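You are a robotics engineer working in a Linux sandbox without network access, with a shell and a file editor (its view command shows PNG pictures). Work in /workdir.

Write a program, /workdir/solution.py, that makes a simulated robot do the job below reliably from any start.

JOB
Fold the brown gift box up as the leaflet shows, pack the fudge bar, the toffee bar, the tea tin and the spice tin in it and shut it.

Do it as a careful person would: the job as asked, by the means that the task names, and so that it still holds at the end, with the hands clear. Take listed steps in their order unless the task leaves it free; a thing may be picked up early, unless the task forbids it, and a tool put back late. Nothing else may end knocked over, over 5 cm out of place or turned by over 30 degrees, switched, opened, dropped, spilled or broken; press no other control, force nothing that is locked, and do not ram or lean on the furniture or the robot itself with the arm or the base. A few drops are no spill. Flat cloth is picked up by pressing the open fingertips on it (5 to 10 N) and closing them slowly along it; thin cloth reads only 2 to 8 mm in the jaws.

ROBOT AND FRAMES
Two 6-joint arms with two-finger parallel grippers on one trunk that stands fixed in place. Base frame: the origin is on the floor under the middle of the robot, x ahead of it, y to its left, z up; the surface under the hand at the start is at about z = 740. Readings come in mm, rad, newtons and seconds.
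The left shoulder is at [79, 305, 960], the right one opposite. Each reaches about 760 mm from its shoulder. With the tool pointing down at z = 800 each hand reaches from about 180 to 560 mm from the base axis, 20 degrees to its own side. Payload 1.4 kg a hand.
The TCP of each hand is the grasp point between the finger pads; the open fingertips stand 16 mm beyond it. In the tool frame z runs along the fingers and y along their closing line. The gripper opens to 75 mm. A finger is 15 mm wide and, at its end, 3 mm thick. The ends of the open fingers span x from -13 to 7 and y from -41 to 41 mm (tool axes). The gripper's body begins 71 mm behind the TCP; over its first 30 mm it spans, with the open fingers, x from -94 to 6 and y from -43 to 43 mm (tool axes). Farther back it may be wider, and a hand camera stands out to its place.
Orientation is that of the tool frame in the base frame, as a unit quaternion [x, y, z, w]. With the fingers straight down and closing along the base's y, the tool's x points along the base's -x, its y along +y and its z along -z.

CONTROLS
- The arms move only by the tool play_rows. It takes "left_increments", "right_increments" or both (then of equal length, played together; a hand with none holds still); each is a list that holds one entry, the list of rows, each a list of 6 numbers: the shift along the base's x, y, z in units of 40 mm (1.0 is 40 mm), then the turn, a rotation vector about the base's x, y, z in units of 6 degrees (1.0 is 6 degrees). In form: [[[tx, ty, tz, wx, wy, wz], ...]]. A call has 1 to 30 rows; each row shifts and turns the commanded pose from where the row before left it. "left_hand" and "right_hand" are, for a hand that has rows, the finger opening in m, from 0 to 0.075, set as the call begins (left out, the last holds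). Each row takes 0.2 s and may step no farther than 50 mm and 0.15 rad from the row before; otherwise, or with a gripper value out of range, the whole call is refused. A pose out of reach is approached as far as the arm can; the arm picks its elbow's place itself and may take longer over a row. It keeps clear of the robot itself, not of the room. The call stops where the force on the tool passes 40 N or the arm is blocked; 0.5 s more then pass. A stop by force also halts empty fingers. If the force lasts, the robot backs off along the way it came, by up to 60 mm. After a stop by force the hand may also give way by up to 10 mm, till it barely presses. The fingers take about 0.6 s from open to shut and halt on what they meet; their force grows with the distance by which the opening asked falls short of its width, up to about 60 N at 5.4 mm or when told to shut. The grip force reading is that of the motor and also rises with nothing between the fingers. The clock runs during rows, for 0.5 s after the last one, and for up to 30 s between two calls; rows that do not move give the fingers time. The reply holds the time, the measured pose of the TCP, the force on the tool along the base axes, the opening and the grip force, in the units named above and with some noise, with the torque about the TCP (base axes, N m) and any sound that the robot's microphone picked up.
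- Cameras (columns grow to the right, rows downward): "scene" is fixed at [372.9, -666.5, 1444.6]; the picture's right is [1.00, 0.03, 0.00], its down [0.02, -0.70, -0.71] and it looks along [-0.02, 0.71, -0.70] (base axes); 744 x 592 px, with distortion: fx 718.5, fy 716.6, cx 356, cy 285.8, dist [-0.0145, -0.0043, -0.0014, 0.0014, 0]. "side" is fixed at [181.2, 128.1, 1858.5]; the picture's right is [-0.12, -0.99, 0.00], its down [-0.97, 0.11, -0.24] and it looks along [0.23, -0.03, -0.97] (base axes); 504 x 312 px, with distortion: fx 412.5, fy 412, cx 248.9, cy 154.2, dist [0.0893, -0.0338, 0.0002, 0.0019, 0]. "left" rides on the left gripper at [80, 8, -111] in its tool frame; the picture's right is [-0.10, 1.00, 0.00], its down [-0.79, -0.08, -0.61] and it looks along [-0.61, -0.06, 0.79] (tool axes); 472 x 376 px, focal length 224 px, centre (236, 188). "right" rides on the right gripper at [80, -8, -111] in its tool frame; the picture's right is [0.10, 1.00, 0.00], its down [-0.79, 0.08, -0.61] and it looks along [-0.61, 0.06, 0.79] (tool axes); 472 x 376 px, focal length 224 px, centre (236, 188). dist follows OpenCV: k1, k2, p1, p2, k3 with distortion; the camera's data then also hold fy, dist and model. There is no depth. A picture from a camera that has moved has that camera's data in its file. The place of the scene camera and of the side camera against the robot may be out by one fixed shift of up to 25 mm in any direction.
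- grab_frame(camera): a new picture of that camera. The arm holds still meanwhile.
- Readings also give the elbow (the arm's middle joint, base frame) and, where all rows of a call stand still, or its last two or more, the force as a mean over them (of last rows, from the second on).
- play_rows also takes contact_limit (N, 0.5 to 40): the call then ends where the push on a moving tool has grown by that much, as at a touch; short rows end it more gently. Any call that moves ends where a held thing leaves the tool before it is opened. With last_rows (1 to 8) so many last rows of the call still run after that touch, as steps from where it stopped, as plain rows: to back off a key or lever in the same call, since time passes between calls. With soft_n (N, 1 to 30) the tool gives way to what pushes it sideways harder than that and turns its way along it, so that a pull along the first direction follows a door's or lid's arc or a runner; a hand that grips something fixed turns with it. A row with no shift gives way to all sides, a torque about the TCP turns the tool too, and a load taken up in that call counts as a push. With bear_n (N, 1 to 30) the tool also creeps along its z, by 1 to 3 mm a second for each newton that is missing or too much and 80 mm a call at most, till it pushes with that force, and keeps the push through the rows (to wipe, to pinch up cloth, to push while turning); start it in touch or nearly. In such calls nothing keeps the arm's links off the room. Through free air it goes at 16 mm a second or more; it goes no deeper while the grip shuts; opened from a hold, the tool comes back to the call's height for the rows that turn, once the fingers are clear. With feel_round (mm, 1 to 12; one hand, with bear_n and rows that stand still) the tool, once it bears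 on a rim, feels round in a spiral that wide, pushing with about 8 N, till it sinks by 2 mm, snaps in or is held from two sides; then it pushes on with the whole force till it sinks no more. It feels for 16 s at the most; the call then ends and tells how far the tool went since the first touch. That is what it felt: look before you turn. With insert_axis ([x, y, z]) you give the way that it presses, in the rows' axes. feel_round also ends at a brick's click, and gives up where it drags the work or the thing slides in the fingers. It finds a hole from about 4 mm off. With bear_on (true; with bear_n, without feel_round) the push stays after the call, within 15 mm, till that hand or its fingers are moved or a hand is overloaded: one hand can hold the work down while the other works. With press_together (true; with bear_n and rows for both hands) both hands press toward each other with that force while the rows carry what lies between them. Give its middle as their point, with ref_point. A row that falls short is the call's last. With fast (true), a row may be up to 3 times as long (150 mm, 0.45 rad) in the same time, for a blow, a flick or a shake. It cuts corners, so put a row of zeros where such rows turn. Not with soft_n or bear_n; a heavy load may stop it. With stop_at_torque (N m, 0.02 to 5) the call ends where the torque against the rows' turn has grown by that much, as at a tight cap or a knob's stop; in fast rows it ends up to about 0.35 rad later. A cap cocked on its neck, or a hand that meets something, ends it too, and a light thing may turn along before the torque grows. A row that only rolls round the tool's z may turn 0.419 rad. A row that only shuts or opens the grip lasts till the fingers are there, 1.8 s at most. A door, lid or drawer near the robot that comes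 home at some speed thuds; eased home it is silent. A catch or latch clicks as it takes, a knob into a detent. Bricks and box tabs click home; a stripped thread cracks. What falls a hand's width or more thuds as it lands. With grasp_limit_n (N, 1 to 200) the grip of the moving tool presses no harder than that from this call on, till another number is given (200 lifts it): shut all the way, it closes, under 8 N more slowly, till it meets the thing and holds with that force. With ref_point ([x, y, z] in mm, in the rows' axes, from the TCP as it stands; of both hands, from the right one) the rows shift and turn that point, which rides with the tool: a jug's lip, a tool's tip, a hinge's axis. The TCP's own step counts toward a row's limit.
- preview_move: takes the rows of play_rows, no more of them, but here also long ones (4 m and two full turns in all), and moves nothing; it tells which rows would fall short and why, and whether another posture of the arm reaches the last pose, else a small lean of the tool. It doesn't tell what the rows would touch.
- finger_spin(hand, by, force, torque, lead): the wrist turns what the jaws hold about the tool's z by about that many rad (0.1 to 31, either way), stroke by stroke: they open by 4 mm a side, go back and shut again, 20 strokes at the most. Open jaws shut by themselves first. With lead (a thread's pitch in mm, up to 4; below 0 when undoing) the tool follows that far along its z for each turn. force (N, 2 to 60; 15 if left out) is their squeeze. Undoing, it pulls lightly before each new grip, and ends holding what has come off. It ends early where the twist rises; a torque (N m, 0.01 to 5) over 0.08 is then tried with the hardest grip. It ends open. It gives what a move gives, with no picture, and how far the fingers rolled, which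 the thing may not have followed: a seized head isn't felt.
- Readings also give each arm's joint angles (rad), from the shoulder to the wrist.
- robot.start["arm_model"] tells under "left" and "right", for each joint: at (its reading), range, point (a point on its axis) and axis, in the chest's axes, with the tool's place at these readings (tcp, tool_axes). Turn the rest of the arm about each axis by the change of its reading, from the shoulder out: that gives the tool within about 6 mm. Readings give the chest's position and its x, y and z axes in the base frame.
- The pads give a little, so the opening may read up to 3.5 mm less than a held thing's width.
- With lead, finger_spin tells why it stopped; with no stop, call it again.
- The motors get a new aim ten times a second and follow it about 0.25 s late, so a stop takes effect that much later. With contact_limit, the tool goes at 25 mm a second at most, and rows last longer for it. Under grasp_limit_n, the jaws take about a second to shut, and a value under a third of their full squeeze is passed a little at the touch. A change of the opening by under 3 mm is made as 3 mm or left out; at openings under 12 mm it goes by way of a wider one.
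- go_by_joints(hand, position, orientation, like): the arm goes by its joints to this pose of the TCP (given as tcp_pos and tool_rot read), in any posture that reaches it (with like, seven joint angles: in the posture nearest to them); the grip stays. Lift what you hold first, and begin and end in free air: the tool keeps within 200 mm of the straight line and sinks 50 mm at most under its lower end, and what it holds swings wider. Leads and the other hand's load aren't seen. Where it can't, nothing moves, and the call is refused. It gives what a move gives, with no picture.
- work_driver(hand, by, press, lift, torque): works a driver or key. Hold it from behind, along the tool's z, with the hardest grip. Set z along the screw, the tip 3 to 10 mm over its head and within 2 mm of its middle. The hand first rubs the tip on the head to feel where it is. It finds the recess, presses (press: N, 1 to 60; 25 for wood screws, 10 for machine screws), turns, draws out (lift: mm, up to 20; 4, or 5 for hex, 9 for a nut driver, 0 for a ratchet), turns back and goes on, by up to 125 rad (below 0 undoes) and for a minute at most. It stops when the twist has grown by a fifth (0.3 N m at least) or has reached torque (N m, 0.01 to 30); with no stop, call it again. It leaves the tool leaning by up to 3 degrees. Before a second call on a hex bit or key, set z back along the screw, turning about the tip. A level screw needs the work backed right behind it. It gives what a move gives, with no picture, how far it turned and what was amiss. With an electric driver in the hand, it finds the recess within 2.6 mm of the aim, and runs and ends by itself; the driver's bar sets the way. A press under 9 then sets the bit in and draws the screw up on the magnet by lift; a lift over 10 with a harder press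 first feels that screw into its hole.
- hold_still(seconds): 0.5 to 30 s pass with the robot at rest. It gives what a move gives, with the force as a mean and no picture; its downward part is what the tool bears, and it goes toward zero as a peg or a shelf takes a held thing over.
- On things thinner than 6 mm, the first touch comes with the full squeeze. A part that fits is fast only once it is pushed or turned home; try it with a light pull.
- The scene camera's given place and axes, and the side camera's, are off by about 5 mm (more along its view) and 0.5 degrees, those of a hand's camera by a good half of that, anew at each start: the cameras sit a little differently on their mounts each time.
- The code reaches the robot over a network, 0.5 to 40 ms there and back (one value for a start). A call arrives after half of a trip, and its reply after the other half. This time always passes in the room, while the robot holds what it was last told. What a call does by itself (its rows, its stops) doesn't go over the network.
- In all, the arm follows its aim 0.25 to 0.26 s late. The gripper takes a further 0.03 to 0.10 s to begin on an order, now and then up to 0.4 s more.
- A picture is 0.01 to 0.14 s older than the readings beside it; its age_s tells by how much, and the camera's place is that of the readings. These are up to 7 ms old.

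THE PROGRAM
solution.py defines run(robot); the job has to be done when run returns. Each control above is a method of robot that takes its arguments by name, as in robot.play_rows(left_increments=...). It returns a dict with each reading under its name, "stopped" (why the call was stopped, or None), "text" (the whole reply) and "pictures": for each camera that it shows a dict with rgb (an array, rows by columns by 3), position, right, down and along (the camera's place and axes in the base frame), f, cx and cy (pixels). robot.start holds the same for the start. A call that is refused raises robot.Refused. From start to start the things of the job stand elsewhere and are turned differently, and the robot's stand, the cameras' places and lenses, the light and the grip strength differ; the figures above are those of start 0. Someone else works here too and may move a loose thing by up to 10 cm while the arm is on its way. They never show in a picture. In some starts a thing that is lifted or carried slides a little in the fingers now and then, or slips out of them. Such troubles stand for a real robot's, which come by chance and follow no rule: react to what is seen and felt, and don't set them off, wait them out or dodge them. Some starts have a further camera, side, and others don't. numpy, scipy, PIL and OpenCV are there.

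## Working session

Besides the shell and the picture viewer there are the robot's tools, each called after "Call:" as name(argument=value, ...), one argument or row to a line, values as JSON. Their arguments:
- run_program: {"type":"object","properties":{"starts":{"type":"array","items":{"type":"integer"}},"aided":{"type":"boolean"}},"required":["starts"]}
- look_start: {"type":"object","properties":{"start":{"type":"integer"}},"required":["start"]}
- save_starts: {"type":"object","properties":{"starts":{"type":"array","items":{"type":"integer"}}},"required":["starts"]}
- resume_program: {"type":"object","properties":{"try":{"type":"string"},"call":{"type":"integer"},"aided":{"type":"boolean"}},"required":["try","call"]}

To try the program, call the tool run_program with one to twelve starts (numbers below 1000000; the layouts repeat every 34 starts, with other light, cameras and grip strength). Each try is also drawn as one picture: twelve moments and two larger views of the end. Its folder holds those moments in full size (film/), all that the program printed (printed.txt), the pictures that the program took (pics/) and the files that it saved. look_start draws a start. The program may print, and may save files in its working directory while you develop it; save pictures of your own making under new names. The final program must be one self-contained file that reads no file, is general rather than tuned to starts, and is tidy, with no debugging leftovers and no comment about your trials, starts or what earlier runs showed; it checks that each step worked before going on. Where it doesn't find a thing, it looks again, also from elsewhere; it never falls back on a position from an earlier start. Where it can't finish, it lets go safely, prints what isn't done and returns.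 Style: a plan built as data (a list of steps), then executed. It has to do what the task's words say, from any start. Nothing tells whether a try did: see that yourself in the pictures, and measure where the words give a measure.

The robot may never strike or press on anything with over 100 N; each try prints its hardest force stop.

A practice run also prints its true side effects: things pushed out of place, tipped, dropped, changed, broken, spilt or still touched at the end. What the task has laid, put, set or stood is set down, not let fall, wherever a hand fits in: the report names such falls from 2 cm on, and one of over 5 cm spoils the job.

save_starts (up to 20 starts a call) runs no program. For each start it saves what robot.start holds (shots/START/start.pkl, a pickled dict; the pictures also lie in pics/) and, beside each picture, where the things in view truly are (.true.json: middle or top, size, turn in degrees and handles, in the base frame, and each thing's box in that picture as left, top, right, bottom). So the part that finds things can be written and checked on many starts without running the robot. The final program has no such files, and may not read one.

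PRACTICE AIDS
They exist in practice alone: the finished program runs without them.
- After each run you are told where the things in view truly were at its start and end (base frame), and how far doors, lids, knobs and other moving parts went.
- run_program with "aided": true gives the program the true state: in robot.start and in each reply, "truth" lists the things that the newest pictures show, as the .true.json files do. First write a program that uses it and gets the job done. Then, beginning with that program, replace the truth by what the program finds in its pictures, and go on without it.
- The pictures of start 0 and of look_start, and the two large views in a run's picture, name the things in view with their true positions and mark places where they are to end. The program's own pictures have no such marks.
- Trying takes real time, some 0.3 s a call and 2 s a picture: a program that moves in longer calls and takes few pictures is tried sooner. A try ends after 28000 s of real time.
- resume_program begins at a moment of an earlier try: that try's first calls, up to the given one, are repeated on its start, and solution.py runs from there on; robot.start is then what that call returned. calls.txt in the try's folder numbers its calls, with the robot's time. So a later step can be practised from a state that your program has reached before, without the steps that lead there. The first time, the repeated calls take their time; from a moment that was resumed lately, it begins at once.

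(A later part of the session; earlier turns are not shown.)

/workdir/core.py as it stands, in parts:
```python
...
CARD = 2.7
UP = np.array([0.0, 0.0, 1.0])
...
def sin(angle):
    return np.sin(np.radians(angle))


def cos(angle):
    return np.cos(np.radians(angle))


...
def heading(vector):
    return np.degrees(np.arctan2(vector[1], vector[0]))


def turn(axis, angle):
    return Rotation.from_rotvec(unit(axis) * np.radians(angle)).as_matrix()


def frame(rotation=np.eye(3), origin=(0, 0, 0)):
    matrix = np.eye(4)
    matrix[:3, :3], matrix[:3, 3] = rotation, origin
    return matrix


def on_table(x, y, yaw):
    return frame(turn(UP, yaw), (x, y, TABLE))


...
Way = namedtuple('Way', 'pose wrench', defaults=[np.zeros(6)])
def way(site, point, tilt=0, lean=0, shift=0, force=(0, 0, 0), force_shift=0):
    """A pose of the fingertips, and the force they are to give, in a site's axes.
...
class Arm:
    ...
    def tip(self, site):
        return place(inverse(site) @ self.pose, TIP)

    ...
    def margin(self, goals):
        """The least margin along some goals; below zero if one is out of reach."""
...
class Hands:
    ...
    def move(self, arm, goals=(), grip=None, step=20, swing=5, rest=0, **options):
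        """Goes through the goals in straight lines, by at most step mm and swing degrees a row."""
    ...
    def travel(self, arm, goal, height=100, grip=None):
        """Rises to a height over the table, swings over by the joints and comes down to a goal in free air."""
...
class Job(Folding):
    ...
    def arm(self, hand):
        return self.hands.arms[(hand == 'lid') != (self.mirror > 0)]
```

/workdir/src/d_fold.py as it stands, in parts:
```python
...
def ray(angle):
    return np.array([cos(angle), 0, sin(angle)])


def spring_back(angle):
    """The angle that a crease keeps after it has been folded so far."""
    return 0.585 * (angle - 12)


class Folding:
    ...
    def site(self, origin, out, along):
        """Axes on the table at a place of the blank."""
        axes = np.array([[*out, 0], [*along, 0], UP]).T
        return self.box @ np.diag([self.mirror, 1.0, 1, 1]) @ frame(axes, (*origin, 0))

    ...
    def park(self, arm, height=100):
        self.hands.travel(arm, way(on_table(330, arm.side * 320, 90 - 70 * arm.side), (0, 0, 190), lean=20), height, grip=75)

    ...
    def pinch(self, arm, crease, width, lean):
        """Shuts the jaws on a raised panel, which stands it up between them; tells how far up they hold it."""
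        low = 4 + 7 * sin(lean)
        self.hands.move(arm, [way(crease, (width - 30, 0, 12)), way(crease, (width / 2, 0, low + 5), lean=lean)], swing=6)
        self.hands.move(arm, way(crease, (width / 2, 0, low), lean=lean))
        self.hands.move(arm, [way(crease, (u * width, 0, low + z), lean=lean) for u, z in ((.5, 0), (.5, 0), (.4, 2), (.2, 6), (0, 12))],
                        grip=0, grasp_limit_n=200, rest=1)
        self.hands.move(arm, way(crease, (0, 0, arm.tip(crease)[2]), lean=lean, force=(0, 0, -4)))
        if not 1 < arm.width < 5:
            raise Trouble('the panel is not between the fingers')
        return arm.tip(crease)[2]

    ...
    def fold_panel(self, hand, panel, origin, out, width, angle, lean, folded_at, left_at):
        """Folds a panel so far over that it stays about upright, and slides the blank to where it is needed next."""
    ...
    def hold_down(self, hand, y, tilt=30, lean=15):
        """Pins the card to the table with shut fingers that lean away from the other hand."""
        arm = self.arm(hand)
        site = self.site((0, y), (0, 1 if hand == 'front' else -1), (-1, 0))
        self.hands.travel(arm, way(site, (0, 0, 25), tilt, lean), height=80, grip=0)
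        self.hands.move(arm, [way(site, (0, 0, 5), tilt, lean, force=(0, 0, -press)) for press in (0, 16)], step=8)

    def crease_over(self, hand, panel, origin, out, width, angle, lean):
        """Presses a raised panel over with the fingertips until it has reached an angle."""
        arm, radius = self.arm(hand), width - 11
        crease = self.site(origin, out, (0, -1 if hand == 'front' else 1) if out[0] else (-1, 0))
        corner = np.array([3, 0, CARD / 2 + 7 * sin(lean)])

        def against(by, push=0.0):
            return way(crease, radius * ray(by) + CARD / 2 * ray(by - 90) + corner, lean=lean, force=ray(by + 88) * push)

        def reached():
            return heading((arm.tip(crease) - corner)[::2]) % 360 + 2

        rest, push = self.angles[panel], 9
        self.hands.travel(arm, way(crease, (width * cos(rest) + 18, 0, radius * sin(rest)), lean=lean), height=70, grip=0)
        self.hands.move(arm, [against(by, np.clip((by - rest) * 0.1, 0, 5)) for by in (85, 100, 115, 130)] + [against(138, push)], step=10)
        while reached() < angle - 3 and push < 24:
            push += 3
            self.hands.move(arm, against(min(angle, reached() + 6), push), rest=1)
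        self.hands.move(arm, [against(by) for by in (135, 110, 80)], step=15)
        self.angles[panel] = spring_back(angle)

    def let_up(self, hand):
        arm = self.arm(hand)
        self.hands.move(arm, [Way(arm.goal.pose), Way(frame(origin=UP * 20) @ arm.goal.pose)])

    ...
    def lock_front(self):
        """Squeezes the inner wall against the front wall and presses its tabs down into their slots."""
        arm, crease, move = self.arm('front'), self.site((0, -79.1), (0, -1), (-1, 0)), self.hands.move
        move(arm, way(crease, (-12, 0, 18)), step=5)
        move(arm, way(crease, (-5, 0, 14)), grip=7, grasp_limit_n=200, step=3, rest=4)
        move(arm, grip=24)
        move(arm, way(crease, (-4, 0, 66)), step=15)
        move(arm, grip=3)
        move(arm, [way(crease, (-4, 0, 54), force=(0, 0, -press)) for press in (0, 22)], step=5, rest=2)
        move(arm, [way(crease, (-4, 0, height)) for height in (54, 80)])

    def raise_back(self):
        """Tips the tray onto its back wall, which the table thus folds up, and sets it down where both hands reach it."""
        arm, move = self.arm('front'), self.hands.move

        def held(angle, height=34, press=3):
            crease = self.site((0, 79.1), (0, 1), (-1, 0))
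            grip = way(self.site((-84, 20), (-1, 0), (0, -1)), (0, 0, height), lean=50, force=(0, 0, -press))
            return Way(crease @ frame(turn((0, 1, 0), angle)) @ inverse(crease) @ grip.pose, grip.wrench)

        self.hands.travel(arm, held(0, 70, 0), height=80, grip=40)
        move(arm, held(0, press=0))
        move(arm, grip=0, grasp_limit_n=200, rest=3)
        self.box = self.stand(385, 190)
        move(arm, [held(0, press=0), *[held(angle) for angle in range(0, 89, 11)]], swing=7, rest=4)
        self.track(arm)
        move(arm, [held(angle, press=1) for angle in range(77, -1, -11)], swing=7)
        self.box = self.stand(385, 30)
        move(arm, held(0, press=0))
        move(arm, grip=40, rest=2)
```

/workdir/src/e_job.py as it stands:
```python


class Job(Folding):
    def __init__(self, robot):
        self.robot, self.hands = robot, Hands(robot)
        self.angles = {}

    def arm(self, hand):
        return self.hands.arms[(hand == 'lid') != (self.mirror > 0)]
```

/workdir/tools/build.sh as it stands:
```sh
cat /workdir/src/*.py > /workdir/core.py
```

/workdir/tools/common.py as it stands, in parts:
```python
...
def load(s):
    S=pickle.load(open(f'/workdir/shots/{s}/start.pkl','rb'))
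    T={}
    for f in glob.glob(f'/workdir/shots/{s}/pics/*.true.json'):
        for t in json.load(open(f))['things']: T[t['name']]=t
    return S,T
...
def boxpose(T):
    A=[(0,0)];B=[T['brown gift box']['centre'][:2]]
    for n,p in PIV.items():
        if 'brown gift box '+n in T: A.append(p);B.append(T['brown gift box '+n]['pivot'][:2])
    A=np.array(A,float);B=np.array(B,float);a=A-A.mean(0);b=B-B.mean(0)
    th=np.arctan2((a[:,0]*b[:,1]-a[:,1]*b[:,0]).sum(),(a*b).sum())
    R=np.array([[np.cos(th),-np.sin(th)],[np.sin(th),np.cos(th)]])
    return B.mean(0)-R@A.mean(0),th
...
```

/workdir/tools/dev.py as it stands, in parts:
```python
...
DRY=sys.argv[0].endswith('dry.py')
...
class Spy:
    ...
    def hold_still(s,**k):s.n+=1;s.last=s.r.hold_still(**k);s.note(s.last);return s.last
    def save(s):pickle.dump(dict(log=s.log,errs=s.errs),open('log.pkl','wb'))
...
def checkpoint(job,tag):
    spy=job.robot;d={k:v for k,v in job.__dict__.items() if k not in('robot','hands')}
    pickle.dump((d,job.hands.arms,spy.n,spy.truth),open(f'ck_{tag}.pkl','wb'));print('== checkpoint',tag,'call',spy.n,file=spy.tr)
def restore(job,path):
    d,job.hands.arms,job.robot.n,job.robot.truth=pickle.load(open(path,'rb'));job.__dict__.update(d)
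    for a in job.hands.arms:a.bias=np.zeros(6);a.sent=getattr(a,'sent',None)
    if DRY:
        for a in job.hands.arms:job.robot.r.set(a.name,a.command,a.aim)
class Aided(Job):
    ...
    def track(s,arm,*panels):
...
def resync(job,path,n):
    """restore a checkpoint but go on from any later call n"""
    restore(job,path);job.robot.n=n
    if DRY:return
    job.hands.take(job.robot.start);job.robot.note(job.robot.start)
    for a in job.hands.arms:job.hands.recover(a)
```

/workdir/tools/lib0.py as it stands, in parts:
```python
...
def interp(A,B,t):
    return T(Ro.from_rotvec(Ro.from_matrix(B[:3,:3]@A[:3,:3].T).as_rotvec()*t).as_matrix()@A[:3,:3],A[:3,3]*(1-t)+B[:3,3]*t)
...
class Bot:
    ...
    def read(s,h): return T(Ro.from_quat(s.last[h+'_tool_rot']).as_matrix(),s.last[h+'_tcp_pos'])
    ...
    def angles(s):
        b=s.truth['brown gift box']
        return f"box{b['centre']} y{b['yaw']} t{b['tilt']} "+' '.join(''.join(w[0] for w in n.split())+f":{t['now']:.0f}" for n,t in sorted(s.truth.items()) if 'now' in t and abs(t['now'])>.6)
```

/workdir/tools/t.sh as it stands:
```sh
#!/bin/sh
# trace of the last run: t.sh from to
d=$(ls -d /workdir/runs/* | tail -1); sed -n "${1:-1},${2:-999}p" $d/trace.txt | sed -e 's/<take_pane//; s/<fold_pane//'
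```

View /workdir/tmp/m.png

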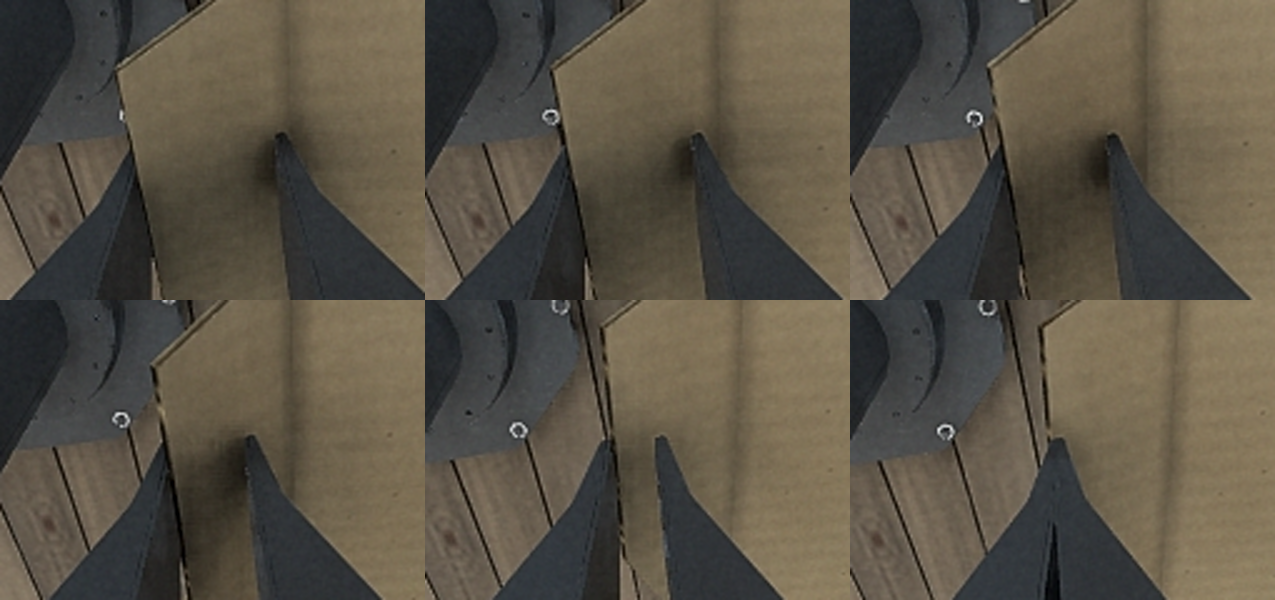

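```bash
cd /workdir; python - <<'E'
p='/workdir/src/d_fold.py';s=open(p).read()
s=s.replace("""        self.hands.move(arm, [way(crease, (u * width, 0, low + z), lean=lean) for u, z in ((.5, 0), (.5, 0), (.4, 2), (.2, 6), (0, 12))],
                        grip=0, grasp_limit_n=200, rest=1)
""","""        self.hands.move(arm, [way(crease, (share * width, 0, low), lean=lean) for share in (0.5, 0.5, 0.4, 0.2, 0)],
                        grip=0, grasp_limit_n=200, rest=2)
""")
s=s.replace("""        move(arm, way(crease, (-12, 0, 18)), step=5)
        move(arm, way(crease, (-5, 0, 14)), grip=7, grasp_limit_n=200, step=3, rest=4)
""","""        move(arm, way(crease, (-12, 0, 10)), step=6)
        move(arm, way(crease, (-5, 0, 16)), grip=0, grasp_limit_n=200, step=2, rest=2)
""")
open(p,'w').write(s)
E
sh tools/build.sh
cat > solution.py <<'E'
import sys; sys.path.insert(0,'/workdir/tools')
from dev import *
def run(robot):
    j=Aided(robot)
    try:
        restore(j,'/workdir/runs/037_start13/ck_sq.pkl')
        j.lock_front();j.let_up('lid');j.park(j.arm('front'));checkpoint(j,'e')
        for n,s in(('near wing',-1),('far wing',1)):
            j.fold_panel('lid',n,(s*79.5,218),(s,0),42.5,120,0,385,385)
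        checkpoint(j,'f')
        j.hands.travel(j.arm('lid'),way(j.site((60,260),(1,0),(0,1)),(0,0,80),lean=20))
        j.track(j.arm('lid'))
        j.hold_down('front',145,30,0)
        for n,s in(('far wing',1),('near wing',-1)):
            j.crease_over('lid',n,(s*79.5,225),(s,0),42.5,170,20)
        j.let_up('front');j.park(j.arm('front'));j.track(j.arm('lid'));checkpoint(j,'g')
        j.fold_panel('lid','flap',(0,278.2),(0,1),41.8,135,0,385,385);j.park(j.arm('lid'))
        j.raise_back();j.park(j.arm('front'));j.track(j.arm('lid'));checkpoint(j,'h')
    except Trouble as e:print(e,file=j.robot.tr)
    finally:j.robot.save()
E
```

```text
(no output)
```

Call:
resume_program(
  try="037_start13",
  call=190,
  aided=true,
)

```text
start 13: the program ran to its end; ended at 420 s after 140 calls; force stops 0; side effects: none; picture: runs/042_start13/film.png
truly, at the start (base frame, mm): brown gift box middle [456.0, 40.0, 741.0], turned -44.0 degrees; fudge bar middle [650.0, 379.0, 751.0], turned 25.0 degrees; brown gift box inside top [457.0, 41.0, 743.0], turned -44.0 degrees; toffee bar middle [365.0, -286.0, 751.0], turned 74.0 degrees; tea tin middle [437.0, 303.0, 751.0], turned -140.0 degrees; spice tin middle [550.0, -225.0, 751.0], turned 171.0 degrees; brown gift box inner wall middle [343.0, -77.0, 741.0], turned to -0.0 degrees (shut 90.0, open 0.0); brown gift box wall top middle [363.0, -57.0, 741.0], turned to -0.0 degrees (shut 90.0, open 0.0); brown gift box front wall middle [383.0, -36.0, 741.0], turned to -0.0 degrees (shut 90.0, open 0.0); brown gift box right front ear middle [462.0, -112.0, 741.0], turned to -0.0 degrees (shut 90.0, open 0.0); brown gift box left front ear middle [304.0, 40.0, 741.0], turned to -0.0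 degrees (shut 90.0, open 0.0); brown gift box left side middle [377.0, 116.0, 741.0], turned to -0.0 degrees (shut 90.0, open 0.0); brown gift box right side middle [535.0, -36.0, 741.0], turned to -0.0 degrees (shut 90.0, open 0.0); brown gift box left back ear middle [449.0, 191.0, 741.0], turned to 0.0 degrees (shut 90.0, open 0.0); brown gift box back wall middle [528.0, 115.0, 741.0], turned to -0.0 degrees (shut 90.0, open 0.0); brown gift box left lid wing middle [528.0, 258.0, 741.0], turned to 0.0 degrees (shut 90.0, open 0.0)
truly, at the end (base frame, mm): brown gift box middle [386.0, -33.0, 741.0], turned 0.0 degrees; fudge bar middle [650.0, 379.0, 751.0], turned 25.0 degrees; brown gift box inside top [386.0, -31.0, 743.0], turned 0.0 degrees; toffee bar middle [364.0, -323.0, 751.0], turned 94.0 degrees; tea tin middle [434.0, 304.0, 751.0], turned -145.0 degrees; spice tin middle [551.0, -225.0, 751.0], turned 171.0 degrees; brown gift box lid flap middle [385.0, 215.0, 862.0], turned to 69.1 degrees (shut 90.0, open 0.0); brown gift box left lid wing middle [305.0, 147.0, 823.0], turned to 89.6 degrees (shut 90.0, open 0.0); brown gift box lid middle [385.0, 154.0, 805.0], turned to -0.6 degrees (shut 90.0, open 0.0); brown gift box wall top middle [386.0, -146.0, 782.0], turned to 51.4 degrees (shut 90.0, open 0.0); brown gift box right lid wing middle [470.0, 148.0, 823.0], turned to 73.7 degrees (shut 90.0, open 0.0); brown gift box inner wall middle [386.0, -123.0, 796.0], turned to 58.3 degrees (shut 90.0, open 0.0); brown gift box front wall middle [386.0, -130.0, 760.0], turned to 47.0 degrees (shut 90.0, open 0.0); brown gift box left front ear middle [331.0, -110.0, 767.0], turned to 88.5 degrees (shut 90.0, open 0.0); brown gift box right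 front ear middle [442.0, -110.0, 768.0], turned to 87.3 degrees (shut 90.0, open 0.0); brown gift box back wall middle [385.0, 68.0, 755.0], turned to 30.6 degrees (shut 90.0, open 0.0)
truly, parts that move: brown gift box inner wall turns from 90 (shut) to 0 (open) degrees: -0 at the start, -0 to 112.2 on the way, 58.3 at the end; brown gift box wall top turns from 90 (shut) to 0 (open) degrees: -0 at the start, -0 to 97.5 on the way, 51.4 at the end; brown gift box front wall turns from 90 (shut) to 0 (open) degrees: -0 at the start, -0 to 90.1 on the way, 47 at the end; brown gift box right front ear turns from 90 (shut) to 0 (open) degrees: -0 at the start, -0 to 89.7 on the way, 87.3 at the end; brown gift box left front ear turns from 90 (shut) to 0 (open) degrees: -0 at the start, -0 to 89.7 on the way, 88.5 at the end; brown gift box left side turns from 90 (shut) to 0 (open) degrees: -0 at the start, -0 to 91.9 on the way, 89.6 at the end; brown gift box right side turns from 90 (shut) to 0 (open) degrees: -0 at the start, -0 to 90.5 on the way, 87.7 at the end; brown gift box left back ear turns from 90 (shut) to 0 (open) degrees: 0 at the start, 0 to 89.6 on the way, 87.1 at the end
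```

```bash
cd /workdir; sh tools/t.sh | grep -v "travel\|pry:32"
```

```text
191 t248 lock_fron:469 r e3,11,3 F0,0,3 w50 B:(381,-98,741,0,0) fw:86 iw:44 lbe:88 lfe:89 ls:90 rbe:84 rfe:89 rs:90 wt:84
192 t250 lock_fron:470 r e1,0,-3 F6,2,-1 w8 fw:90 iw:112 wt:68
193 t251 lock_fron:471 r e0,4,-2 F4,2,-2 w24 fw:88 iw:93
194 t253 lock_fron:472 r e-3,0,2 F0,1,-2 w25 fw:50 iw:59 wt:52
195 t254 lock_fron:473 r e-2,1,2 F1,0,-2 w3 
196 t256 lock_fron:474 r e-1,1,0 F0,-1,22 w3 fw:48 iw:66 wt:57
197 t258 lock_fron:475 r e-1,0,0 F-3,0,-2 w3 iw:59 wt:52
198 t259 let_up:411 l e-5,0,-3 F-1,2,-2 w0 
== checkpoint e call 199
   look 
205 t268 take_pane:356 l e-1,1,-2 F0,1,2 w75 
209 t273 pry:331 l e-4,5,2 F-8,1,21 w65 llw:19
210 t274 pry:331 l e-5,6,2 F-7,0,22 w64 llw:30
211 t276 pry:332 l e-2,3,2 F2,-1,19 w69 llw:9
214 t279 pry:331 l e-4,4,1 F-7,0,21 w64 llw:25
215 t280 pry:331 l e-6,6,2 F-3,0,18 w58 llw:37
216 t282 pry:331 l e-11,7,3 F-3,-2,18 w53 llw:48
217 t283 pry:331 l e-16,8,4 F-6,2,19 w45 B:(383,-99,742,-1,0) llw:53
218 t284 pry:332 l e-17,5,5 F1,-1,17 w69 llw:24
219 t286 pry:333 l e-5,2,2 F2,-2,0 w75 B:(385,-100,742,-2,0)
   look 
223 t287 pinch:338 l e-1,1,-1 F3,-2,-2 w75 
224 t288 pinch:339 l e-3,3,-1 F1,1,2 w75 
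225 t290 pinch:340 l e7,3,27 F-6,3,18 w2 B:(393,-102,742,-2,0) llw:88
226 t291 pinch:342 l e8,3,1 F3,-3,0 w2 
227 t292 fold_pane:373 l e4,5,1 F4,-2,-2 w2 B:(392,-98,743,1,1)
228 t293 fold_pane:374 l e0,7,-2 F-5,3,4 w2 B:(390,-99,742,1,0) llw:120
229 t296 fold_pane:377 l e2,3,2 F3,-2,-1 w2 B:(390,-100,744,1,1) llw:89
230 t297 fold_pane:378 l e1,2,1 F3,-1,-1 w40 B:(391,-100,742,1,0) llw:61
   look 
236 t300 take_pane:356 l e0,3,-1 F-4,3,2 w75 
240 t306 pry:331 l e5,-5,1 F7,-1,20 w68 rlw:18
241 t307 pry:331 l e6,-6,2 F6,0,20 w65 rlw:31
242 t309 pry:332 l e7,-6,3 F-1,1,21 w69 rlw:10
245 t312 pry:331 l e5,-5,1 F7,0,20 w64 rlw:24
246 t314 pry:331 l e8,-6,2 F7,-2,20 w59 rlw:35
247 t315 pry:331 l e12,-8,4 F8,0,20 w55 rlw:46
248 t316 pry:331 l e13,-9,5 F7,0,17 w49 rlw:54
249 t318 pry:332 l e14,-8,7 F2,0,16 w69 B:(389,-102,742,1,0) rlw:23
250 t319 pry:333 l e-3,1,-2 F-6,2,0 w75 
   look 
254 t320 pinch:338 l e-2,0,1 F-8,4,2 w75 
255 t321 pinch:339 l e1,-1,1 F-1,1,2 w75 
256 t324 pinch:340 l e16,-2,27 F3,-1,8 w2 B:(404,-100,742,1,0) rlw:94
257 t324 pinch:342 l e-4,-1,1 F-5,4,1 w2 B:(388,-101,742,3,0) rlw:89
258 t325 fold_pane:373 l e-4,-1,4 F-6,4,0 w2 B:(384,-100,745,1,3) rlw:86
259 t327 fold_pane:374 l e-2,-1,1 F1,-2,4 w2 B:(383,-100,742,1,0) rlw:119
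260 t329 fold_pane:377 l e-2,0,7 F-7,2,0 w2 B:(385,-100,746,1,3) rlw:86
261 t330 fold_pane:378 l e0,0,7 F-2,1,-1 w40 B:(383,-100,742,1,0) rlw:61
== checkpoint f call 261
   look 
267 t338 hold_down:386 r e-1,2,1 F-1,1,17 w0 
269 t341 crease_ov:402 l e-20,5,-10 F1,1,2 w0 rlw:165
270 t342 crease_ov:405 l e-45,14,-7 F2,1,16 w0 rlw:81
271 t344 crease_ov:406 l e-3,1,0 F-6,0,1 w0 rlw:74
273 t348 crease_ov:402 l e4,3,-3 F-4,0,3 w0 llw:145
274 t349 crease_ov:405 l e6,3,-5 F-4,0,4 w0 llw:164
275 t350 crease_ov:405 l e6,1,-1 F-4,0,14 w0 llw:172
276 t352 crease_ov:406 l e-2,2,-1 F2,0,-1 w0 llw:90
277 t353 let_up:411 r e-7,-2,-6 F-1,0,-2 w0 
   look 
== checkpoint g call 282
   look 
288 t363 take_pane:356 l e-1,2,-2 F-2,1,2 w75 
292 t368 pry:331 l e-5,2,0 F-1,8,21 w69 lf:17
293 t370 pry:331 l e-5,3,1 F-1,7,20 w66 lf:30
294 t371 pry:332 l e-4,3,1 F3,0,20 w70 lf:10
297 t375 pry:331 l e-5,4,0 F1,4,20 w65 lf:24
298 t377 pry:331 l e-6,6,1 F0,7,20 w61 lf:37
299 t378 pry:331 l e-7,8,2 F-1,7,19 w56 lf:48
300 t379 pry:331 l e-8,11,3 F-1,7,19 w50 B:(384,-100,742,2,0) lf:58
301 t380 pry:332 l e-6,11,4 F3,-1,17 w69 lf:25
302 t382 pry:333 l e-3,2,0 F3,0,-1 w75 B:(384,-103,742,2,0)
   look 
306 t383 pinch:338 l e-3,0,-2 F1,-1,-1 w75 
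307 t384 pinch:339 l e-1,0,-1 F0,-2,2 w75 
308 t386 pinch:340 l e-1,-5,26 F-3,2,14 w2 B:(385,-110,742,2,0) lf:87
309 t387 pinch:342 l e-1,-6,0 F2,0,-1 w2 
310 t388 fold_pane:373 l e-3,-6,1 F-4,0,0 w2 B:(386,-109,742,0,0)
311 t391 fold_pane:374 l e-4,-5,2 F2,-1,3 w2 B:(387,-104,742,1,0) lf:134
312 t394 fold_pane:377 l e-5,0,-1 F2,-2,-2 w2 B:(383,-102,742,0,0) lf:89
313 t395 fold_pane:378 l e-4,1,0 F1,-2,-1 w40 lf:69
317 t402 raise_bac:487 r e-4,1,-2 F0,-1,2 w40 
318 t403 raise_bac:488 r e-4,1,-2 F-1,0,2 w2 B:(381,-103,742,0,0)
319 t409 raise_bac:490 r e-2,1,3 F-1,-3,5 w2 B:(381,-113,821,1,89) bw:89 lbe:90 ls:92 rbe:90
   look 
323 t413 raise_bac:492 r e-4,0,-3 F-2,0,3 w2 B:(387,-171,742,6,0) bw:32 lbe:87 ls:90 rbe:84 rs:88
324 t415 raise_bac:494 r e0,1,0 F-2,-3,4 w2 B:(386,-33,742,0,0)
325 t416 raise_bac:495 r e1,2,1 F-2,-2,2 w40 
   look 
== checkpoint h call 330
```

```bash
cd /workdir
cat > solution.py <<'E'
import sys; sys.path.insert(0,'/workdir/tools')
from dev import *
def run(robot):
    j=Aided(robot)
    def say():
        T=j.robot.truth;print('     ',[T[k]['now'] for k in('front wall','wall top','inner wall')],round(arm.width,1),j.hands.reply['right_grip_force'],arm.tip(crease).round(1),file=j.robot.tr)
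    def move(*a,**k):
        try:j.hands.move(*a,**k)
        except Trouble:pass
        say()
    try:
        restore(j,'/workdir/runs/037_start13/ck_sq.pkl')
        arm=j.arm('front');crease=j.site((0, -79.1), (0, -1), (-1, 0))
        move(arm, way(crease, (-12, 0, 14)), step=6)
        move(arm, way(crease, (-5, 0, 22)), grip=0, grasp_limit_n=200, step=2, rest=2)
        move(arm, way(crease, (-4, 0, 18),4,force=(6,0,0)), grip=0, grasp_limit_n=10, rest=3)
        for f in(8,15,21,27):
            move(arm, way(crease, (-4, 0, arm.tip(crease)[2]),4,force=(6,0,-f)), rest=1)
        move(arm, way(crease, (-4, 0, arm.tip(crease)[2])),grip=24,rest=2)
    finally:j.robot.save()
E
```

```text
(no output)
```

Call:
resume_program(
  try="037_start13",
  call=190,
  aided=true,
)

```text
start 13: the program ran to its end; ended at 259 s after 8 calls; force stops 0; side effects: giftbox is still touched; picture: runs/043_start13/film.png
truly, at the start (base frame, mm): brown gift box middle [456.0, 40.0, 741.0], turned -44.0 degrees; fudge bar middle [650.0, 379.0, 751.0], turned 25.0 degrees; brown gift box inside top [457.0, 41.0, 743.0], turned -44.0 degrees; toffee bar middle [365.0, -286.0, 751.0], turned 74.0 degrees; tea tin middle [437.0, 303.0, 751.0], turned -140.0 degrees; spice tin middle [550.0, -225.0, 751.0], turned 171.0 degrees; brown gift box inner wall middle [343.0, -77.0, 741.0], turned to -0.0 degrees (shut 90.0, open 0.0); brown gift box wall top middle [363.0, -57.0, 741.0], turned to -0.0 degrees (shut 90.0, open 0.0); brown gift box front wall middle [383.0, -36.0, 741.0], turned to -0.0 degrees (shut 90.0, open 0.0); brown gift box right front ear middle [462.0, -112.0, 741.0], turned to -0.0 degrees (shut 90.0, open 0.0); brown gift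 box left front ear middle [304.0, 40.0, 741.0], turned to -0.0 degrees (shut 90.0, open 0.0); brown gift box left side middle [377.0, 116.0, 741.0], turned to -0.0 degrees (shut 90.0, open 0.0); brown gift box right side middle [535.0, -36.0, 741.0], turned to -0.0 degrees (shut 90.0, open 0.0); brown gift box left back ear middle [449.0, 191.0, 741.0], turned to 0.0 degrees (shut 90.0, open 0.0); brown gift box back wall middle [528.0, 115.0, 741.0], turned to -0.0 degrees (shut 90.0, open 0.0); brown gift box left lid wing middle [528.0, 258.0, 741.0], turned to 0.0 degrees (shut 90.0, open 0.0)
truly, at the end (base frame, mm): brown gift box middle [381.0, -99.0, 741.0], turned 0.0 degrees; fudge bar middle [650.0, 379.0, 751.0], turned 25.0 degrees; brown gift box inside top [381.0, -97.0, 743.0], turned 0.0 degrees; toffee bar middle [364.0, -323.0, 751.0], turned 94.0 degrees; tea tin middle [434.0, 304.0, 751.0], turned -145.0 degrees; spice tin middle [551.0, -225.0, 751.0], turned 171.0 degrees; brown gift box front wall middle [381.0, -178.0, 767.0], turned to 89.5 degrees (shut 90.0, open 0.0); brown gift box inner wall middle [381.0, -171.0, 769.0], turned to 99.2 degrees (shut 90.0, open 0.0); brown gift box wall top middle [381.0, -175.0, 793.0], turned to 79.9 degrees (shut 90.0, open 0.0); brown gift box left front ear middle [326.0, -174.0, 767.0], turned to 89.6 degrees (shut 90.0, open 0.0); brown gift box right front ear middle [436.0, -175.0, 767.0], turned to 89.6 degrees (shut 90.0, open 0.0); brown gift box left back ear middle [326.0, -22.0, 767.0], turned to 88.2 degrees (shut 90.0, open 0.0); brown gift box left side middle [297.0, -98.0, 767.0], turned to 90.0 degrees (shut 90.0, open 0.0); brown gift box right back ear middle [437.0, -20.0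, 767.0], turned to 83.9 degrees (shut 90.0, open 0.0); brown gift box back wall middle [381.0, 6.0, 742.0], turned to 0.0 degrees (shut 90.0, open 0.0); brown gift box right side middle [465.0, -99.0, 767.0], turned to 90.0 degrees (shut 90.0, open 0.0)
truly, parts that move: brown gift box inner wall turns from 90 (shut) to 0 (open) degrees: -0 at the start, -0 to 110.5 on the way, 99.2 at the end; brown gift box wall top turns from 90 (shut) to 0 (open) degrees: -0 at the start, -0 to 97.5 on the way, 79.9 at the end; brown gift box front wall turns from 90 (shut) to 0 (open) degrees: -0 at the start, -0 to 90.5 on the way, 89.5 at the end; brown gift box right front ear turns from 90 (shut) to 0 (open) degrees: -0 at the start, -0 to 90 on the way, 89.6 at the end; brown gift box left front ear turns from 90 (shut) to 0 (open) degrees: -0 at the start, -0 to 90 on the way, 89.6 at the end; brown gift box left side turns from 90 (shut) to 0 (open) degrees: -0 at the start, -0 to 90.1 on the way, 90 at the end; brown gift box right side turns from 90 (shut) to 0 (open) degrees: -0 at the start, -0 to 90.1 on the way, 90 at the end; brown gift box left back ear turns from 90 (shut) to 0 (open) degrees: 0 at the start, 0 to 88.3 on the way, 88.2 at the end
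```

```bash
cd /workdir; sh tools/t.sh
```

```text
191 t248  r e2,9,2 F-1,0,3 w50 B:(381,-98,741,0,0) fw:87 iw:45 lbe:88 lfe:89 ls:90 rbe:84 rfe:89 rs:90 wt:86
      [86.6, 86.3, 44.6] 49.6 0.4 [-21.1  -1.8  16.4]
192 t251  r e1,-1,-4 F5,1,-2 w8 fw:90 iw:110 wt:70
      [90.0, 69.6, 110.5] 8.4 56.0 [-3.7 -0.9 17.5]
193 t252  r e2,-1,-1 F-3,1,2 w10 iw:107 wt:73
      [90.4, 72.8, 107.3] 9.6 14.3 [-3.  -2.2 17. ]
194 t253  r e4,0,0 F3,5,10 w10 
      [90.4, 73.0, 107.2] 9.6 14.3 [-3.7 -3.6 17. ]
195 t254  r e3,0,-2 F1,4,14 w10 iw:100 wt:80 heard: click, click
      [90.5, 79.9, 100.5] 9.6 11.5 [-3.8 -3.5 15.3]
196 t256  r e2,-1,-12 F1,5,14 w10 
      [90.5, 80.0, 100.4] 9.8 8.6 [-3.5 -2.2  2.9]
197 t257  r e0,-1,0 F1,2,26 w10 
      [90.5, 80.0, 100.4] 9.8 7.8 [-3.3 -0.2  2.5]
198 t259  r e-2,-1,1 F3,1,0 w24 
      [89.5, 79.9, 99.2] 23.8 0.1 [-3.1  1.8  3.3]
```

```bash
cd /workdir
cat > tmp/scan4.py <<'E'
import sys;sys.path[:0]=['/workdir/tools','/workdir']
from core import *
from common import load,boxpose
for s in range(34):
    S,T=load(s)
    class R: start=S
    j=Job(R);o=[]
    for n in('fudge bar','tea tin','toffee bar','spice tin'):
        c=np.array(T[n]['centre']);arm=j.hands.arms[n[:2] in('to','sp')];r=c-arm.base
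        site=on_table(*c[:2],heading(r)+90)
        l=next((l for l in range(15,70,5) if arm.margin([way(site,(0,0,z),lean=l) for z in(10,45)])>2),99)
        o.append('%4d,%4d %s%-2s'%(*c[:2],'L' if l>15 else ' ',l if l>15 else ''))
    p,th=boxpose(T);print('%2d'%s,'%4d,%4d,%4d |'%(*p,np.degrees(th)),' | '.join(o), [k for k in T if 'box' not in k and 'bar' not in k and 'tin' not in k] or '')
E
python tmp/scan4.py
```

```text
 0  382, 164, -34 |  575, 563 L25 |  342, 510     |  362,-268     |  546, -61     
 1  457, -46, 164 |  434, 311     |  653, 342 L25 |  523,-346     |  677,-462 L35 
 2  420,  42, 151 |  523, 282     |  349, 321     |  469,-391     |  268,-333 L99 
 3  461,  22, 156 |  470, 487     |  396, 354     |  231,-288 L99 |  506,-376     
 4  338, 126, 154 |  376, 493     |  523, 450     |  472,-189     |  418,-327     
 5  489, 120, -31 |  473, 496     |  424, 387     |  409,-186     |  551,-314     
 6  407, -57, -19 |  543, 381     |  266, 134 L99 |  337,-446     |  412,-334     
 7  480, -54,  29 |  610, 298     |  431, 411     |  407,-373     |  439,-282     
 8  442, 121,  17 |  390, 560     |  482, 494     |  482,-229     |  469,-140     
 9  438, 117, 163 |  443, 497     |  572, 417     |  547,-190     |  453,-269     
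10  395, 134,   5 |  525, 446     |  316, 513     |  386,-196     |  367,-388     
11  453,  37,-153 |  328, 367     |  450, 433     |  347,-279     |  282,-441 L99 
12  460,  64, 142 |  503, 307     |  629, 309 L20 |  711,-298 L40 |  515,-340     
13  455,  39, -43 |  650, 379 L25 |  437, 303     |  365,-286     |  550,-225     
14  467, -60, 145 |  551, 259     |  422, 381     |  445,-437     |  279,-388 L99 
15  548,  63,  24 |  437, 422     |  615, 491 L25 |  390,-151     |  478,-276     
16  433, -24,  -6 |  488, 325     |  492, 403     |  454,-302     |  334,-289     
17  385, 201, 149 |  375, 422     |  279, 452 L99 |  291,-214 L99 |  353,-451     
18  451, -73,-164 |  564, 143     |  370, 235     |  315,-590     |  342,-382     
19  468, -20, 148 |  361, 397     |  483, 259     |  453,-414     |  586,-231     
20  458,  27,  48 |  487, 278     |  353, 413     |  346,-325     |  557,-270     
21  532,  31, 156 |  437, 340     |  367, 173     |  411,-438     |  700,-419 L40 
22  439, 134,  -6 |  446, 559     |  564, 519     |  464,-282     |  589,-371     
23  448,-106, 130 |  370, 169     |  560, 312     |  633,-474 L25 |  479,-371     
24  442, -65, -17 |  248, 272 L99 |  239, 129 L99 |  227,   3 L99 |  407,-312     
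25  470, -63, 175 |  666, 297 L30 |  347, 211     |  664,-343 L30 |  379,-465     
26  347,-187,  35 |  336, 348     |  432, 145     |  555,-441     |  475,-520     
27  421,  -4, -18 |  394, 432     |  482, 534     |  358,-247     |  613,-233 L20 
28  526,-127, -13 |  509, 274     |  387, 255     |  545,-390     |  543,-512     
29  508,  11,-158 |  394, 327     |  601, 456 L20 |  450,-472     |  397,-260     
30  481,-157,  24 |  454, 221     |  366, 258     |  404,-383     |  684,-438 L35 
31  442, -77,-156 |  290, 290 L99 |  267, 110 L99 |  432,-444     |  526,-572     
32  391,  22, 170 |  337, 372     |  390, 271     |  591,-284     |  385,-361     
33  447,-149,  16 |  290, 205 L99 |  267, 280 L99 |  212,-143 L99 |  227,-434 L99 
```

```bash
cd /workdir; python - <<'E'
p='/workdir/src/d_fold.py';s=open(p).read()
a=s.index("        move(arm, way(crease, (-12, 0, 10)), step=6)");b=s.index("    def raise_back")
s=s[:a]+'''        move(arm, way(crease, (-12, 0, 14)), step=6)
        move(arm, way(crease, (-5, 0, 22)), grip=0, grasp_limit_n=200, step=2, rest=2)
        move(arm, way(crease, (-4, 0, 18), 4, force=(6, 0, 0)), grip=0, grasp_limit_n=11, rest=2)
        move(arm, way(crease, (-4, 0, 15), 4, force=(6, 0, -22)), step=1, rest=2)
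        move(arm, way(crease, (-4, 0, 8)), grip=24)
        move(arm, way(crease, (-4, 0, 66)), step=15)
        move(arm, grip=3)
        move(arm, [way(crease, (-4, 0, 54), force=(0, 0, -press)) for press in (0, 23)], step=5, rest=2)
        move(arm, [way(crease, (-4, 0, height)) for height in (54, 80)])

'''+s[b:]
a=s.index("    def crease_over");b=s.index("    def let_up")
s=s[:a]+'''    def crease_over(self, hand, panel, origin, out, width, angle, push, lean):
        """Presses a raised panel over with the fingertips, harder and harder, until it has reached an angle."""
        arm, radius = self.arm(hand), width - 12
        crease = self.site(origin, out, (0, -1 if hand == 'front' else 1))
        corner = np.array([3, 0, CARD / 2 + 7 * sin(lean)])

        def against(by, force=0.0):
            return way(crease, radius * ray(by) + CARD / 2 * ray(by - 90) + corner, lean=lean, force=ray(by + 88) * force)

        def reached():
            return heading((arm.tip(crease) - corner)[::2]) % 360 + 2

        rest = self.angles[panel]
        self.hands.travel(arm, way(crease, (width * cos(rest) + 18, 0, radius * sin(rest)), lean=lean), height=70, grip=0)
        self.hands.move(arm, [against(by, np.clip((by - rest) / 90, 0, 0.55) * push) for by in (85, 100, 115, 130)]
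                        + [against(138, push)], step=10)
        for force in push * np.arange(4, 9) / 3:
            if reached() < angle - 3:
                self.hands.move(arm, against(min(angle, reached() + 6), force), rest=1)
        self.hands.move(arm, [against(by) for by in (135, 110, 80)], step=15)
        self.angles[panel] = spring_back(angle)

'''+s[b:]
s+='''
    def on_lid(self, back, lid, along, flap=0, down=0):
        """A point on the outside of the lid or its flap, in the axes of the back crease."""
        outside = ray(back + lid + flap - 90)
        return UP * CARD / 2 + 51 * ray(back) + along * ray(back + lid) + down * ray(back + lid + flap) + outside * 4

    def swing_lid(self):
        """Pushes the lid up and over with one finger; the other one ends behind the back wall, as a brace."""
        arm, holder, move = self.arm('lid'), self.arm('front'), self.hands.move
        crease, rest = self.site((0, 79.1), (0, 1), (-1, 0)), self.angles['back wall']

        def behind(back, lid, along, tilt, torque=170):
            return way(crease, self.on_lid(back, lid, along), tilt, shift=35, force=ray(back + lid + 100) * torque / along)

        corner = self.on_lid(rest, self.angles['lid'], 148)
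        self.hands.travel(holder, way(crease, (-150, 0, 70), 55), height=90, grip=0)
        move(holder, [way(crease, (-150, 0, 52), 55, force=(0, 0, -press)) for press in (0, 12)], step=8)
        self.hands.travel(arm, way(crease, corner + (35, 0, -22), -20, shift=35), height=corner[2] + 75, grip=70)
        path = [behind(back, 0, 126, np.interp(back, (50, 90), (-30, -45)), 130) for back in range(90, int(rest) + 15, -15)]
        path += [way(crease, corner + (-8, 0, -22), -20, shift=35)]
        move(arm, path[::-1] + [behind(90, lid, along, -45) for lid, along in ((10, 80), (22, 52), (36, 50), (50, 50))], step=18)
        self.track(holder)
        move(holder, [Way(holder.goal.pose), way(crease, (-175, 0, 70), 55), way(crease, (-195, 0, 110), 45)])
        move(arm, behind(90, 65, 50, -45), step=5, rest=1)

    def tuck_flap(self):
        arm, move, crease = self.arm('front'), self.hands.move, self.site((0, 79.1), (0, 1), (-1, 0))
        self.track(arm)
        lid, flap = self.angles['lid'] + self.angles['back wall'] - 90, self.angles['flap']

        def against(lid, flap, push):
            return way(crease, self.on_lid(90, lid, 148, flap, 22), 45, force=ray(180 + lid + flap) * push)

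        move(arm, against(lid, flap - 30, 0))
        move(arm, [against(lid, flap, 0), against(lid, 88, 3), against(68, 106, 5.5)], step=5)
        move(arm, [against(74, 106, 5.5), against(81, 102, 5.5)], step=6)
        move(arm, [way(crease, point, 45) for point in ((-160, 0, 62), (-170, 0, 115), (-125, 0, 115))])
        move(arm, way(crease, (-128, 0, 56), 30, force=(0, 0, -4)), step=8)
        move(arm, way(crease, (-128, 0, 56), 30, force=(0, 0, -16)), rest=2)
        move(arm, [way(crease, (-128, 0, height), 30) for height in (56, 120)])
        brace = self.arm('lid')
        move(brace, [Way(brace.goal.pose), Way(brace.goal.pose @ frame(origin=(0, 0, -70)))])


class Packing:
    def carry(self, arm, source, target, spins, height):
        def path(site, lean):
            return [way(site, (0, 0, z), lean=lean) for z in (45, 10)]

        options = [(source @ frame(turn(UP, spin)), lean) for spin in spins for lean in (10, 20, 0, -10, -20)]
        source, lean = max(options, key=lambda o: min(arm.margin(path(*o)), 15) - abs(o[1] - 10) / 10)
        self.hands.travel(arm, path(source, lean)[0], height, grip=75)
        self.hands.move(arm, path(source, lean)[1], step=12)
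        self.hands.move(arm, grip=0, grasp_limit_n=15, rest=5)
        self.hands.travel(arm, way(target, (0, 0, 75), lean=lean), height)
        self.hands.move(arm, way(target, (0, 0, 12), lean=lean), step=12)
        self.hands.move(arm, grip=arm.width + 9, rest=1)
        self.hands.move(arm, way(target, (0, 0, 70), lean=lean))
'''
open(p,'w').write(s)
p='/workdir/src/e_job.py';s=open(p).read();open(p,'w').write(s.replace("Job(Folding)","Job(Folding, Packing)"))
E
sh tools/build.sh
cat > solution.py <<'E'
import sys; sys.path.insert(0,'/workdir/tools')
from dev import *
def run(robot):
    j=Aided(robot)
    try:
        restore(j,'/workdir/runs/037_start13/ck_sq.pkl')
        j.lock_front();j.let_up('lid');j.park(j.arm('front'));checkpoint(j,'e')
        for n,s in(('near wing',-1),('far wing',1)):
            j.fold_panel('lid',n,(s*79.5,218),(s,0),42.5,120,0,385,385)
        checkpoint(j,'f')
        j.hands.travel(j.arm('lid'),way(j.site((60,260),(1,0),(0,1)),(0,0,80),lean=20))
        j.track(j.arm('lid'))
        j.hold_down('front',145,30,0)
        for n,s in(('far wing',1),('near wing',-1)):
            j.crease_over('lid',n,(s*79.5,222),(s,0),42.5,172,6,20)
        j.let_up('front');j.park(j.arm('front'));j.track(j.arm('lid'));checkpoint(j,'g')
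        j.fold_panel('lid','flap',(0,278.2),(0,1),41.8,135,0,385,385);j.park(j.arm('lid'))
        j.raise_back();j.park(j.arm('front'));j.track(j.arm('lid'));checkpoint(j,'h')
        for n,h,p in(('toffee bar','front',(-36,-28)),('spice tin','front',(36,-34)),('fudge bar','lid',(36,32)),('tea tin','lid',(-36,38))):
            t=j.robot.truth[n];a=j.arm(h)
            j.carry(a,on_table(*t['centre'][:2],t['yaw']+90),j.site(p,(1,0),(0,1 if h=='lid' else -1)),range(0,360,180 if 'bar' in n else 20),175 if h=='lid' else 80)
            if 'tin' in n:j.park(a,175)
        j.track(a);checkpoint(j,'i')
        if DRY:j.angles.update({'back wall':31,'lid':0})
        j.swing_lid();checkpoint(j,'j')
        if DRY:j.angles.update({'back wall':90,'lid':65})
        j.tuck_flap()
        for a in j.hands.arms:j.park(a)
        j.robot.hold_still(seconds=10);j.track(a)
    except Trouble as e:
        print(e,file=j.robot.tr)
        if DRY:raise
    finally:j.robot.save()
E
python tools/dry.py 13 | grep -v "lock_fr\|let_up"
```

```text
WARN travel:287<park arms 1 right finger finger
WARN travel:286<park arms 32 right body j5
time 142Traceback (most recent call last):
  File "/workdir/tools/dry.py", line 37, in <module>
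    try:solution.run(F)
        ~~~~~~~~~~~~^^^
  File "/workdir/solution.py", line 21, in run
    j.carry(a,on_table(*t['centre'][:2],t['yaw']+90),j.site(p,(1,0),(0,1 if h=='lid' else -1)),range(0,360,180 if 'bar' in n else 20),175 if h=='lid' else 80)
    ~~~~~~~^^^^^^^^^^^^^^^^^^^^^^^^^^^^^^^^^^^^^^^^^^^^^^^^^^^^^^^^^^^^^^^^^^^^^^^^^^^^^^^^^^^^^^^^^^^^^^^^^^^^^^^^^^^^^^^^^^^^^^^^^^^^^^^^^^^^^^^^^^^^^^^^^^^
  File "/workdir/core.py", line 550, in carry
    self.hands.travel(arm, path(source, lean)[0], height, grip=75)
    ~~~~~~~~~~~~~~~~~^^^^^^^^^^^^^^^^^^^^^^^^^^^^^^^^^^^^^^^^^^^^^
  File "/workdir/core.py", line 287, in travel
    self.move(arm, [*path, goal], grip=grip, step=38, swing=7.5)
    ~~~~~~~~~^^^^^^^^^^^^^^^^^^^^^^^^^^^^^^^^^^^^^^^^^^^^^^^^^^^
  File "/workdir/core.py", line 246, in move
    row = arm.advance(Way(between(last.pose, goal.pose, share), last.wrench + change * share))
  File "/workdir/core.py", line 214, in advance
    raise Trouble(f'the {self.name} hand cannot reach')
core.Trouble: the left hand cannot reach
```

```bash
cd /workdir; sed -i 's/for lean in (10, 20, 0, -10, -20)\]/for lean in (10, 20, 0, -10, 30, 40)]/' src/d_fold.py; sh tools/build.sh
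python - <<'E'
s=open('/workdir/solution.py').read()
s=s.replace("""            j.carry(a,on""","""            if n=='fudge bar':
                j.carry(a,on_table(*t['centre'][:2],t['yaw']+90),on_table(450,420,90),(0,180),45);t=dict(centre=(450,420),yaw=0)
            j.carry(a,on""")
open('/workdir/solution.py','w').write(s)
E
python tools/dry.py 13 | grep -v "lock_fr\|let_up"
```

```text
WARN travel:287<park arms 1 right finger finger
WARN travel:286<park arms 32 right body j5
time 223
```

Call:
resume_program(
  try="037_start13",
  call=190,
  aided=true,
)

```text
start 13: the program ran to its end; ended at 562 s after 211 calls; force stops 0; side effects: none; picture: runs/044_start13/film.png
truly, at the start (base frame, mm): brown gift box middle [456.0, 40.0, 741.0], turned -44.0 degrees; fudge bar middle [650.0, 379.0, 751.0], turned 25.0 degrees; brown gift box inside top [457.0, 41.0, 743.0], turned -44.0 degrees; toffee bar middle [365.0, -286.0, 751.0], turned 74.0 degrees; tea tin middle [437.0, 303.0, 751.0], turned -140.0 degrees; spice tin middle [550.0, -225.0, 751.0], turned 171.0 degrees; brown gift box inner wall middle [343.0, -77.0, 741.0], turned to -0.0 degrees (shut 90.0, open 0.0); brown gift box wall top middle [363.0, -57.0, 741.0], turned to -0.0 degrees (shut 90.0, open 0.0); brown gift box front wall middle [383.0, -36.0, 741.0], turned to -0.0 degrees (shut 90.0, open 0.0); brown gift box right front ear middle [462.0, -112.0, 741.0], turned to -0.0 degrees (shut 90.0, open 0.0); brown gift box left front ear middle [304.0, 40.0, 741.0], turned to -0.0 degrees (shut 90.0, open 0.0); brown gift box left side middle [377.0, 116.0, 741.0], turned to -0.0 degrees (shut 90.0, open 0.0); brown gift box right side middle [535.0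, -36.0, 741.0], turned to -0.0 degrees (shut 90.0, open 0.0); brown gift box left back ear middle [449.0, 191.0, 741.0], turned to 0.0 degrees (shut 90.0, open 0.0); brown gift box back wall middle [528.0, 115.0, 741.0], turned to -0.0 degrees (shut 90.0, open 0.0); brown gift box left lid wing middle [528.0, 258.0, 741.0], turned to 0.0 degrees (shut 90.0, open 0.0)
truly, at the end (base frame, mm): brown gift box middle [382.0, -53.0, 741.0], turned 3.0 degrees; fudge bar middle [410.0, -23.0, 754.0], turned -86.0 degrees; brown gift box inside top [382.0, -51.0, 743.0], turned 3.0 degrees; toffee bar middle [344.0, -84.0, 754.0], turned 93.0 degrees; tea tin middle [343.0, -10.0, 754.0], turned -128.0 degrees; spice tin middle [418.0, -85.0, 754.0], turned -8.0 degrees; brown gift box wall top middle [387.0, -129.0, 793.0], turned to 81.7 degrees (shut 90.0, open 0.0); brown gift box front wall middle [387.0, -132.0, 767.0], turned to 89.5 degrees (shut 90.0, open 0.0); brown gift box inner wall middle [387.0, -125.0, 768.0], turned to 97.4 degrees (shut 90.0, open 0.0); brown gift box lid flap middle [376.0, 47.0, 936.0], turned to 69.6 degrees (shut 90.0, open 0.0); brown gift box lid middle [375.0, 63.0, 854.0], turned to 38.4 degrees (shut 90.0, open 0.0); brown gift box left lid wing middle [297.0, 39.0, 858.0], turned to 89.4 degrees (shut 90.0, open 0.0); brown gift box right lid wing middle [456.0, 49.0, 858.0], turned to 89.4 degrees (shut 90.0, open 0.0); brown gift box left side middle [299.0, -58.0, 767.0], turned to 91.4 degrees (shut 90.0, open 0.0); brown gift box back wall middle [376.0, 43.0, 761.0], turned to 48.9 degrees (shut 90.0, open 0.0); brown gift box left back ear middle [323.0, 20.0, 766.0], turned to 88.5 degrees (shut 90.0, open 0.0)
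truly, parts that move: brown gift box inner wall turns from 90 (shut) to 0 (open) degrees: -0 at the start, -0 to 112.1 on the way, 97.4 at the end; brown gift box wall top turns from 90 (shut) to 0 (open) degrees: -0 at the start, -0 to 97.5 on the way, 81.7 at the end; brown gift box front wall turns from 90 (shut) to 0 (open) degrees: -0 at the start, -0 to 90.5 on the way, 89.5 at the end; brown gift box right front ear turns from 90 (shut) to 0 (open) degrees: -0 at the start, -0 to 90 on the way, 89.6 at the end; brown gift box left front ear turns from 90 (shut) to 0 (open) degrees: -0 at the start, -0 to 90 on the way, 89.6 at the end; brown gift box left side turns from 90 (shut) to 0 (open) degrees: -0 at the start, -0 to 91.5 on the way, 91.4 at the end; brown gift box right side turns from 90 (shut) to 0 (open) degrees: -0 at the start, -0 to 90.1 on the way, 89.2 at the end; brown gift box left back ear turns from 90 (shut) to 0 (open) degrees: 0 at the start, 0 to 90.1 on the way, 88.5 at the end
```

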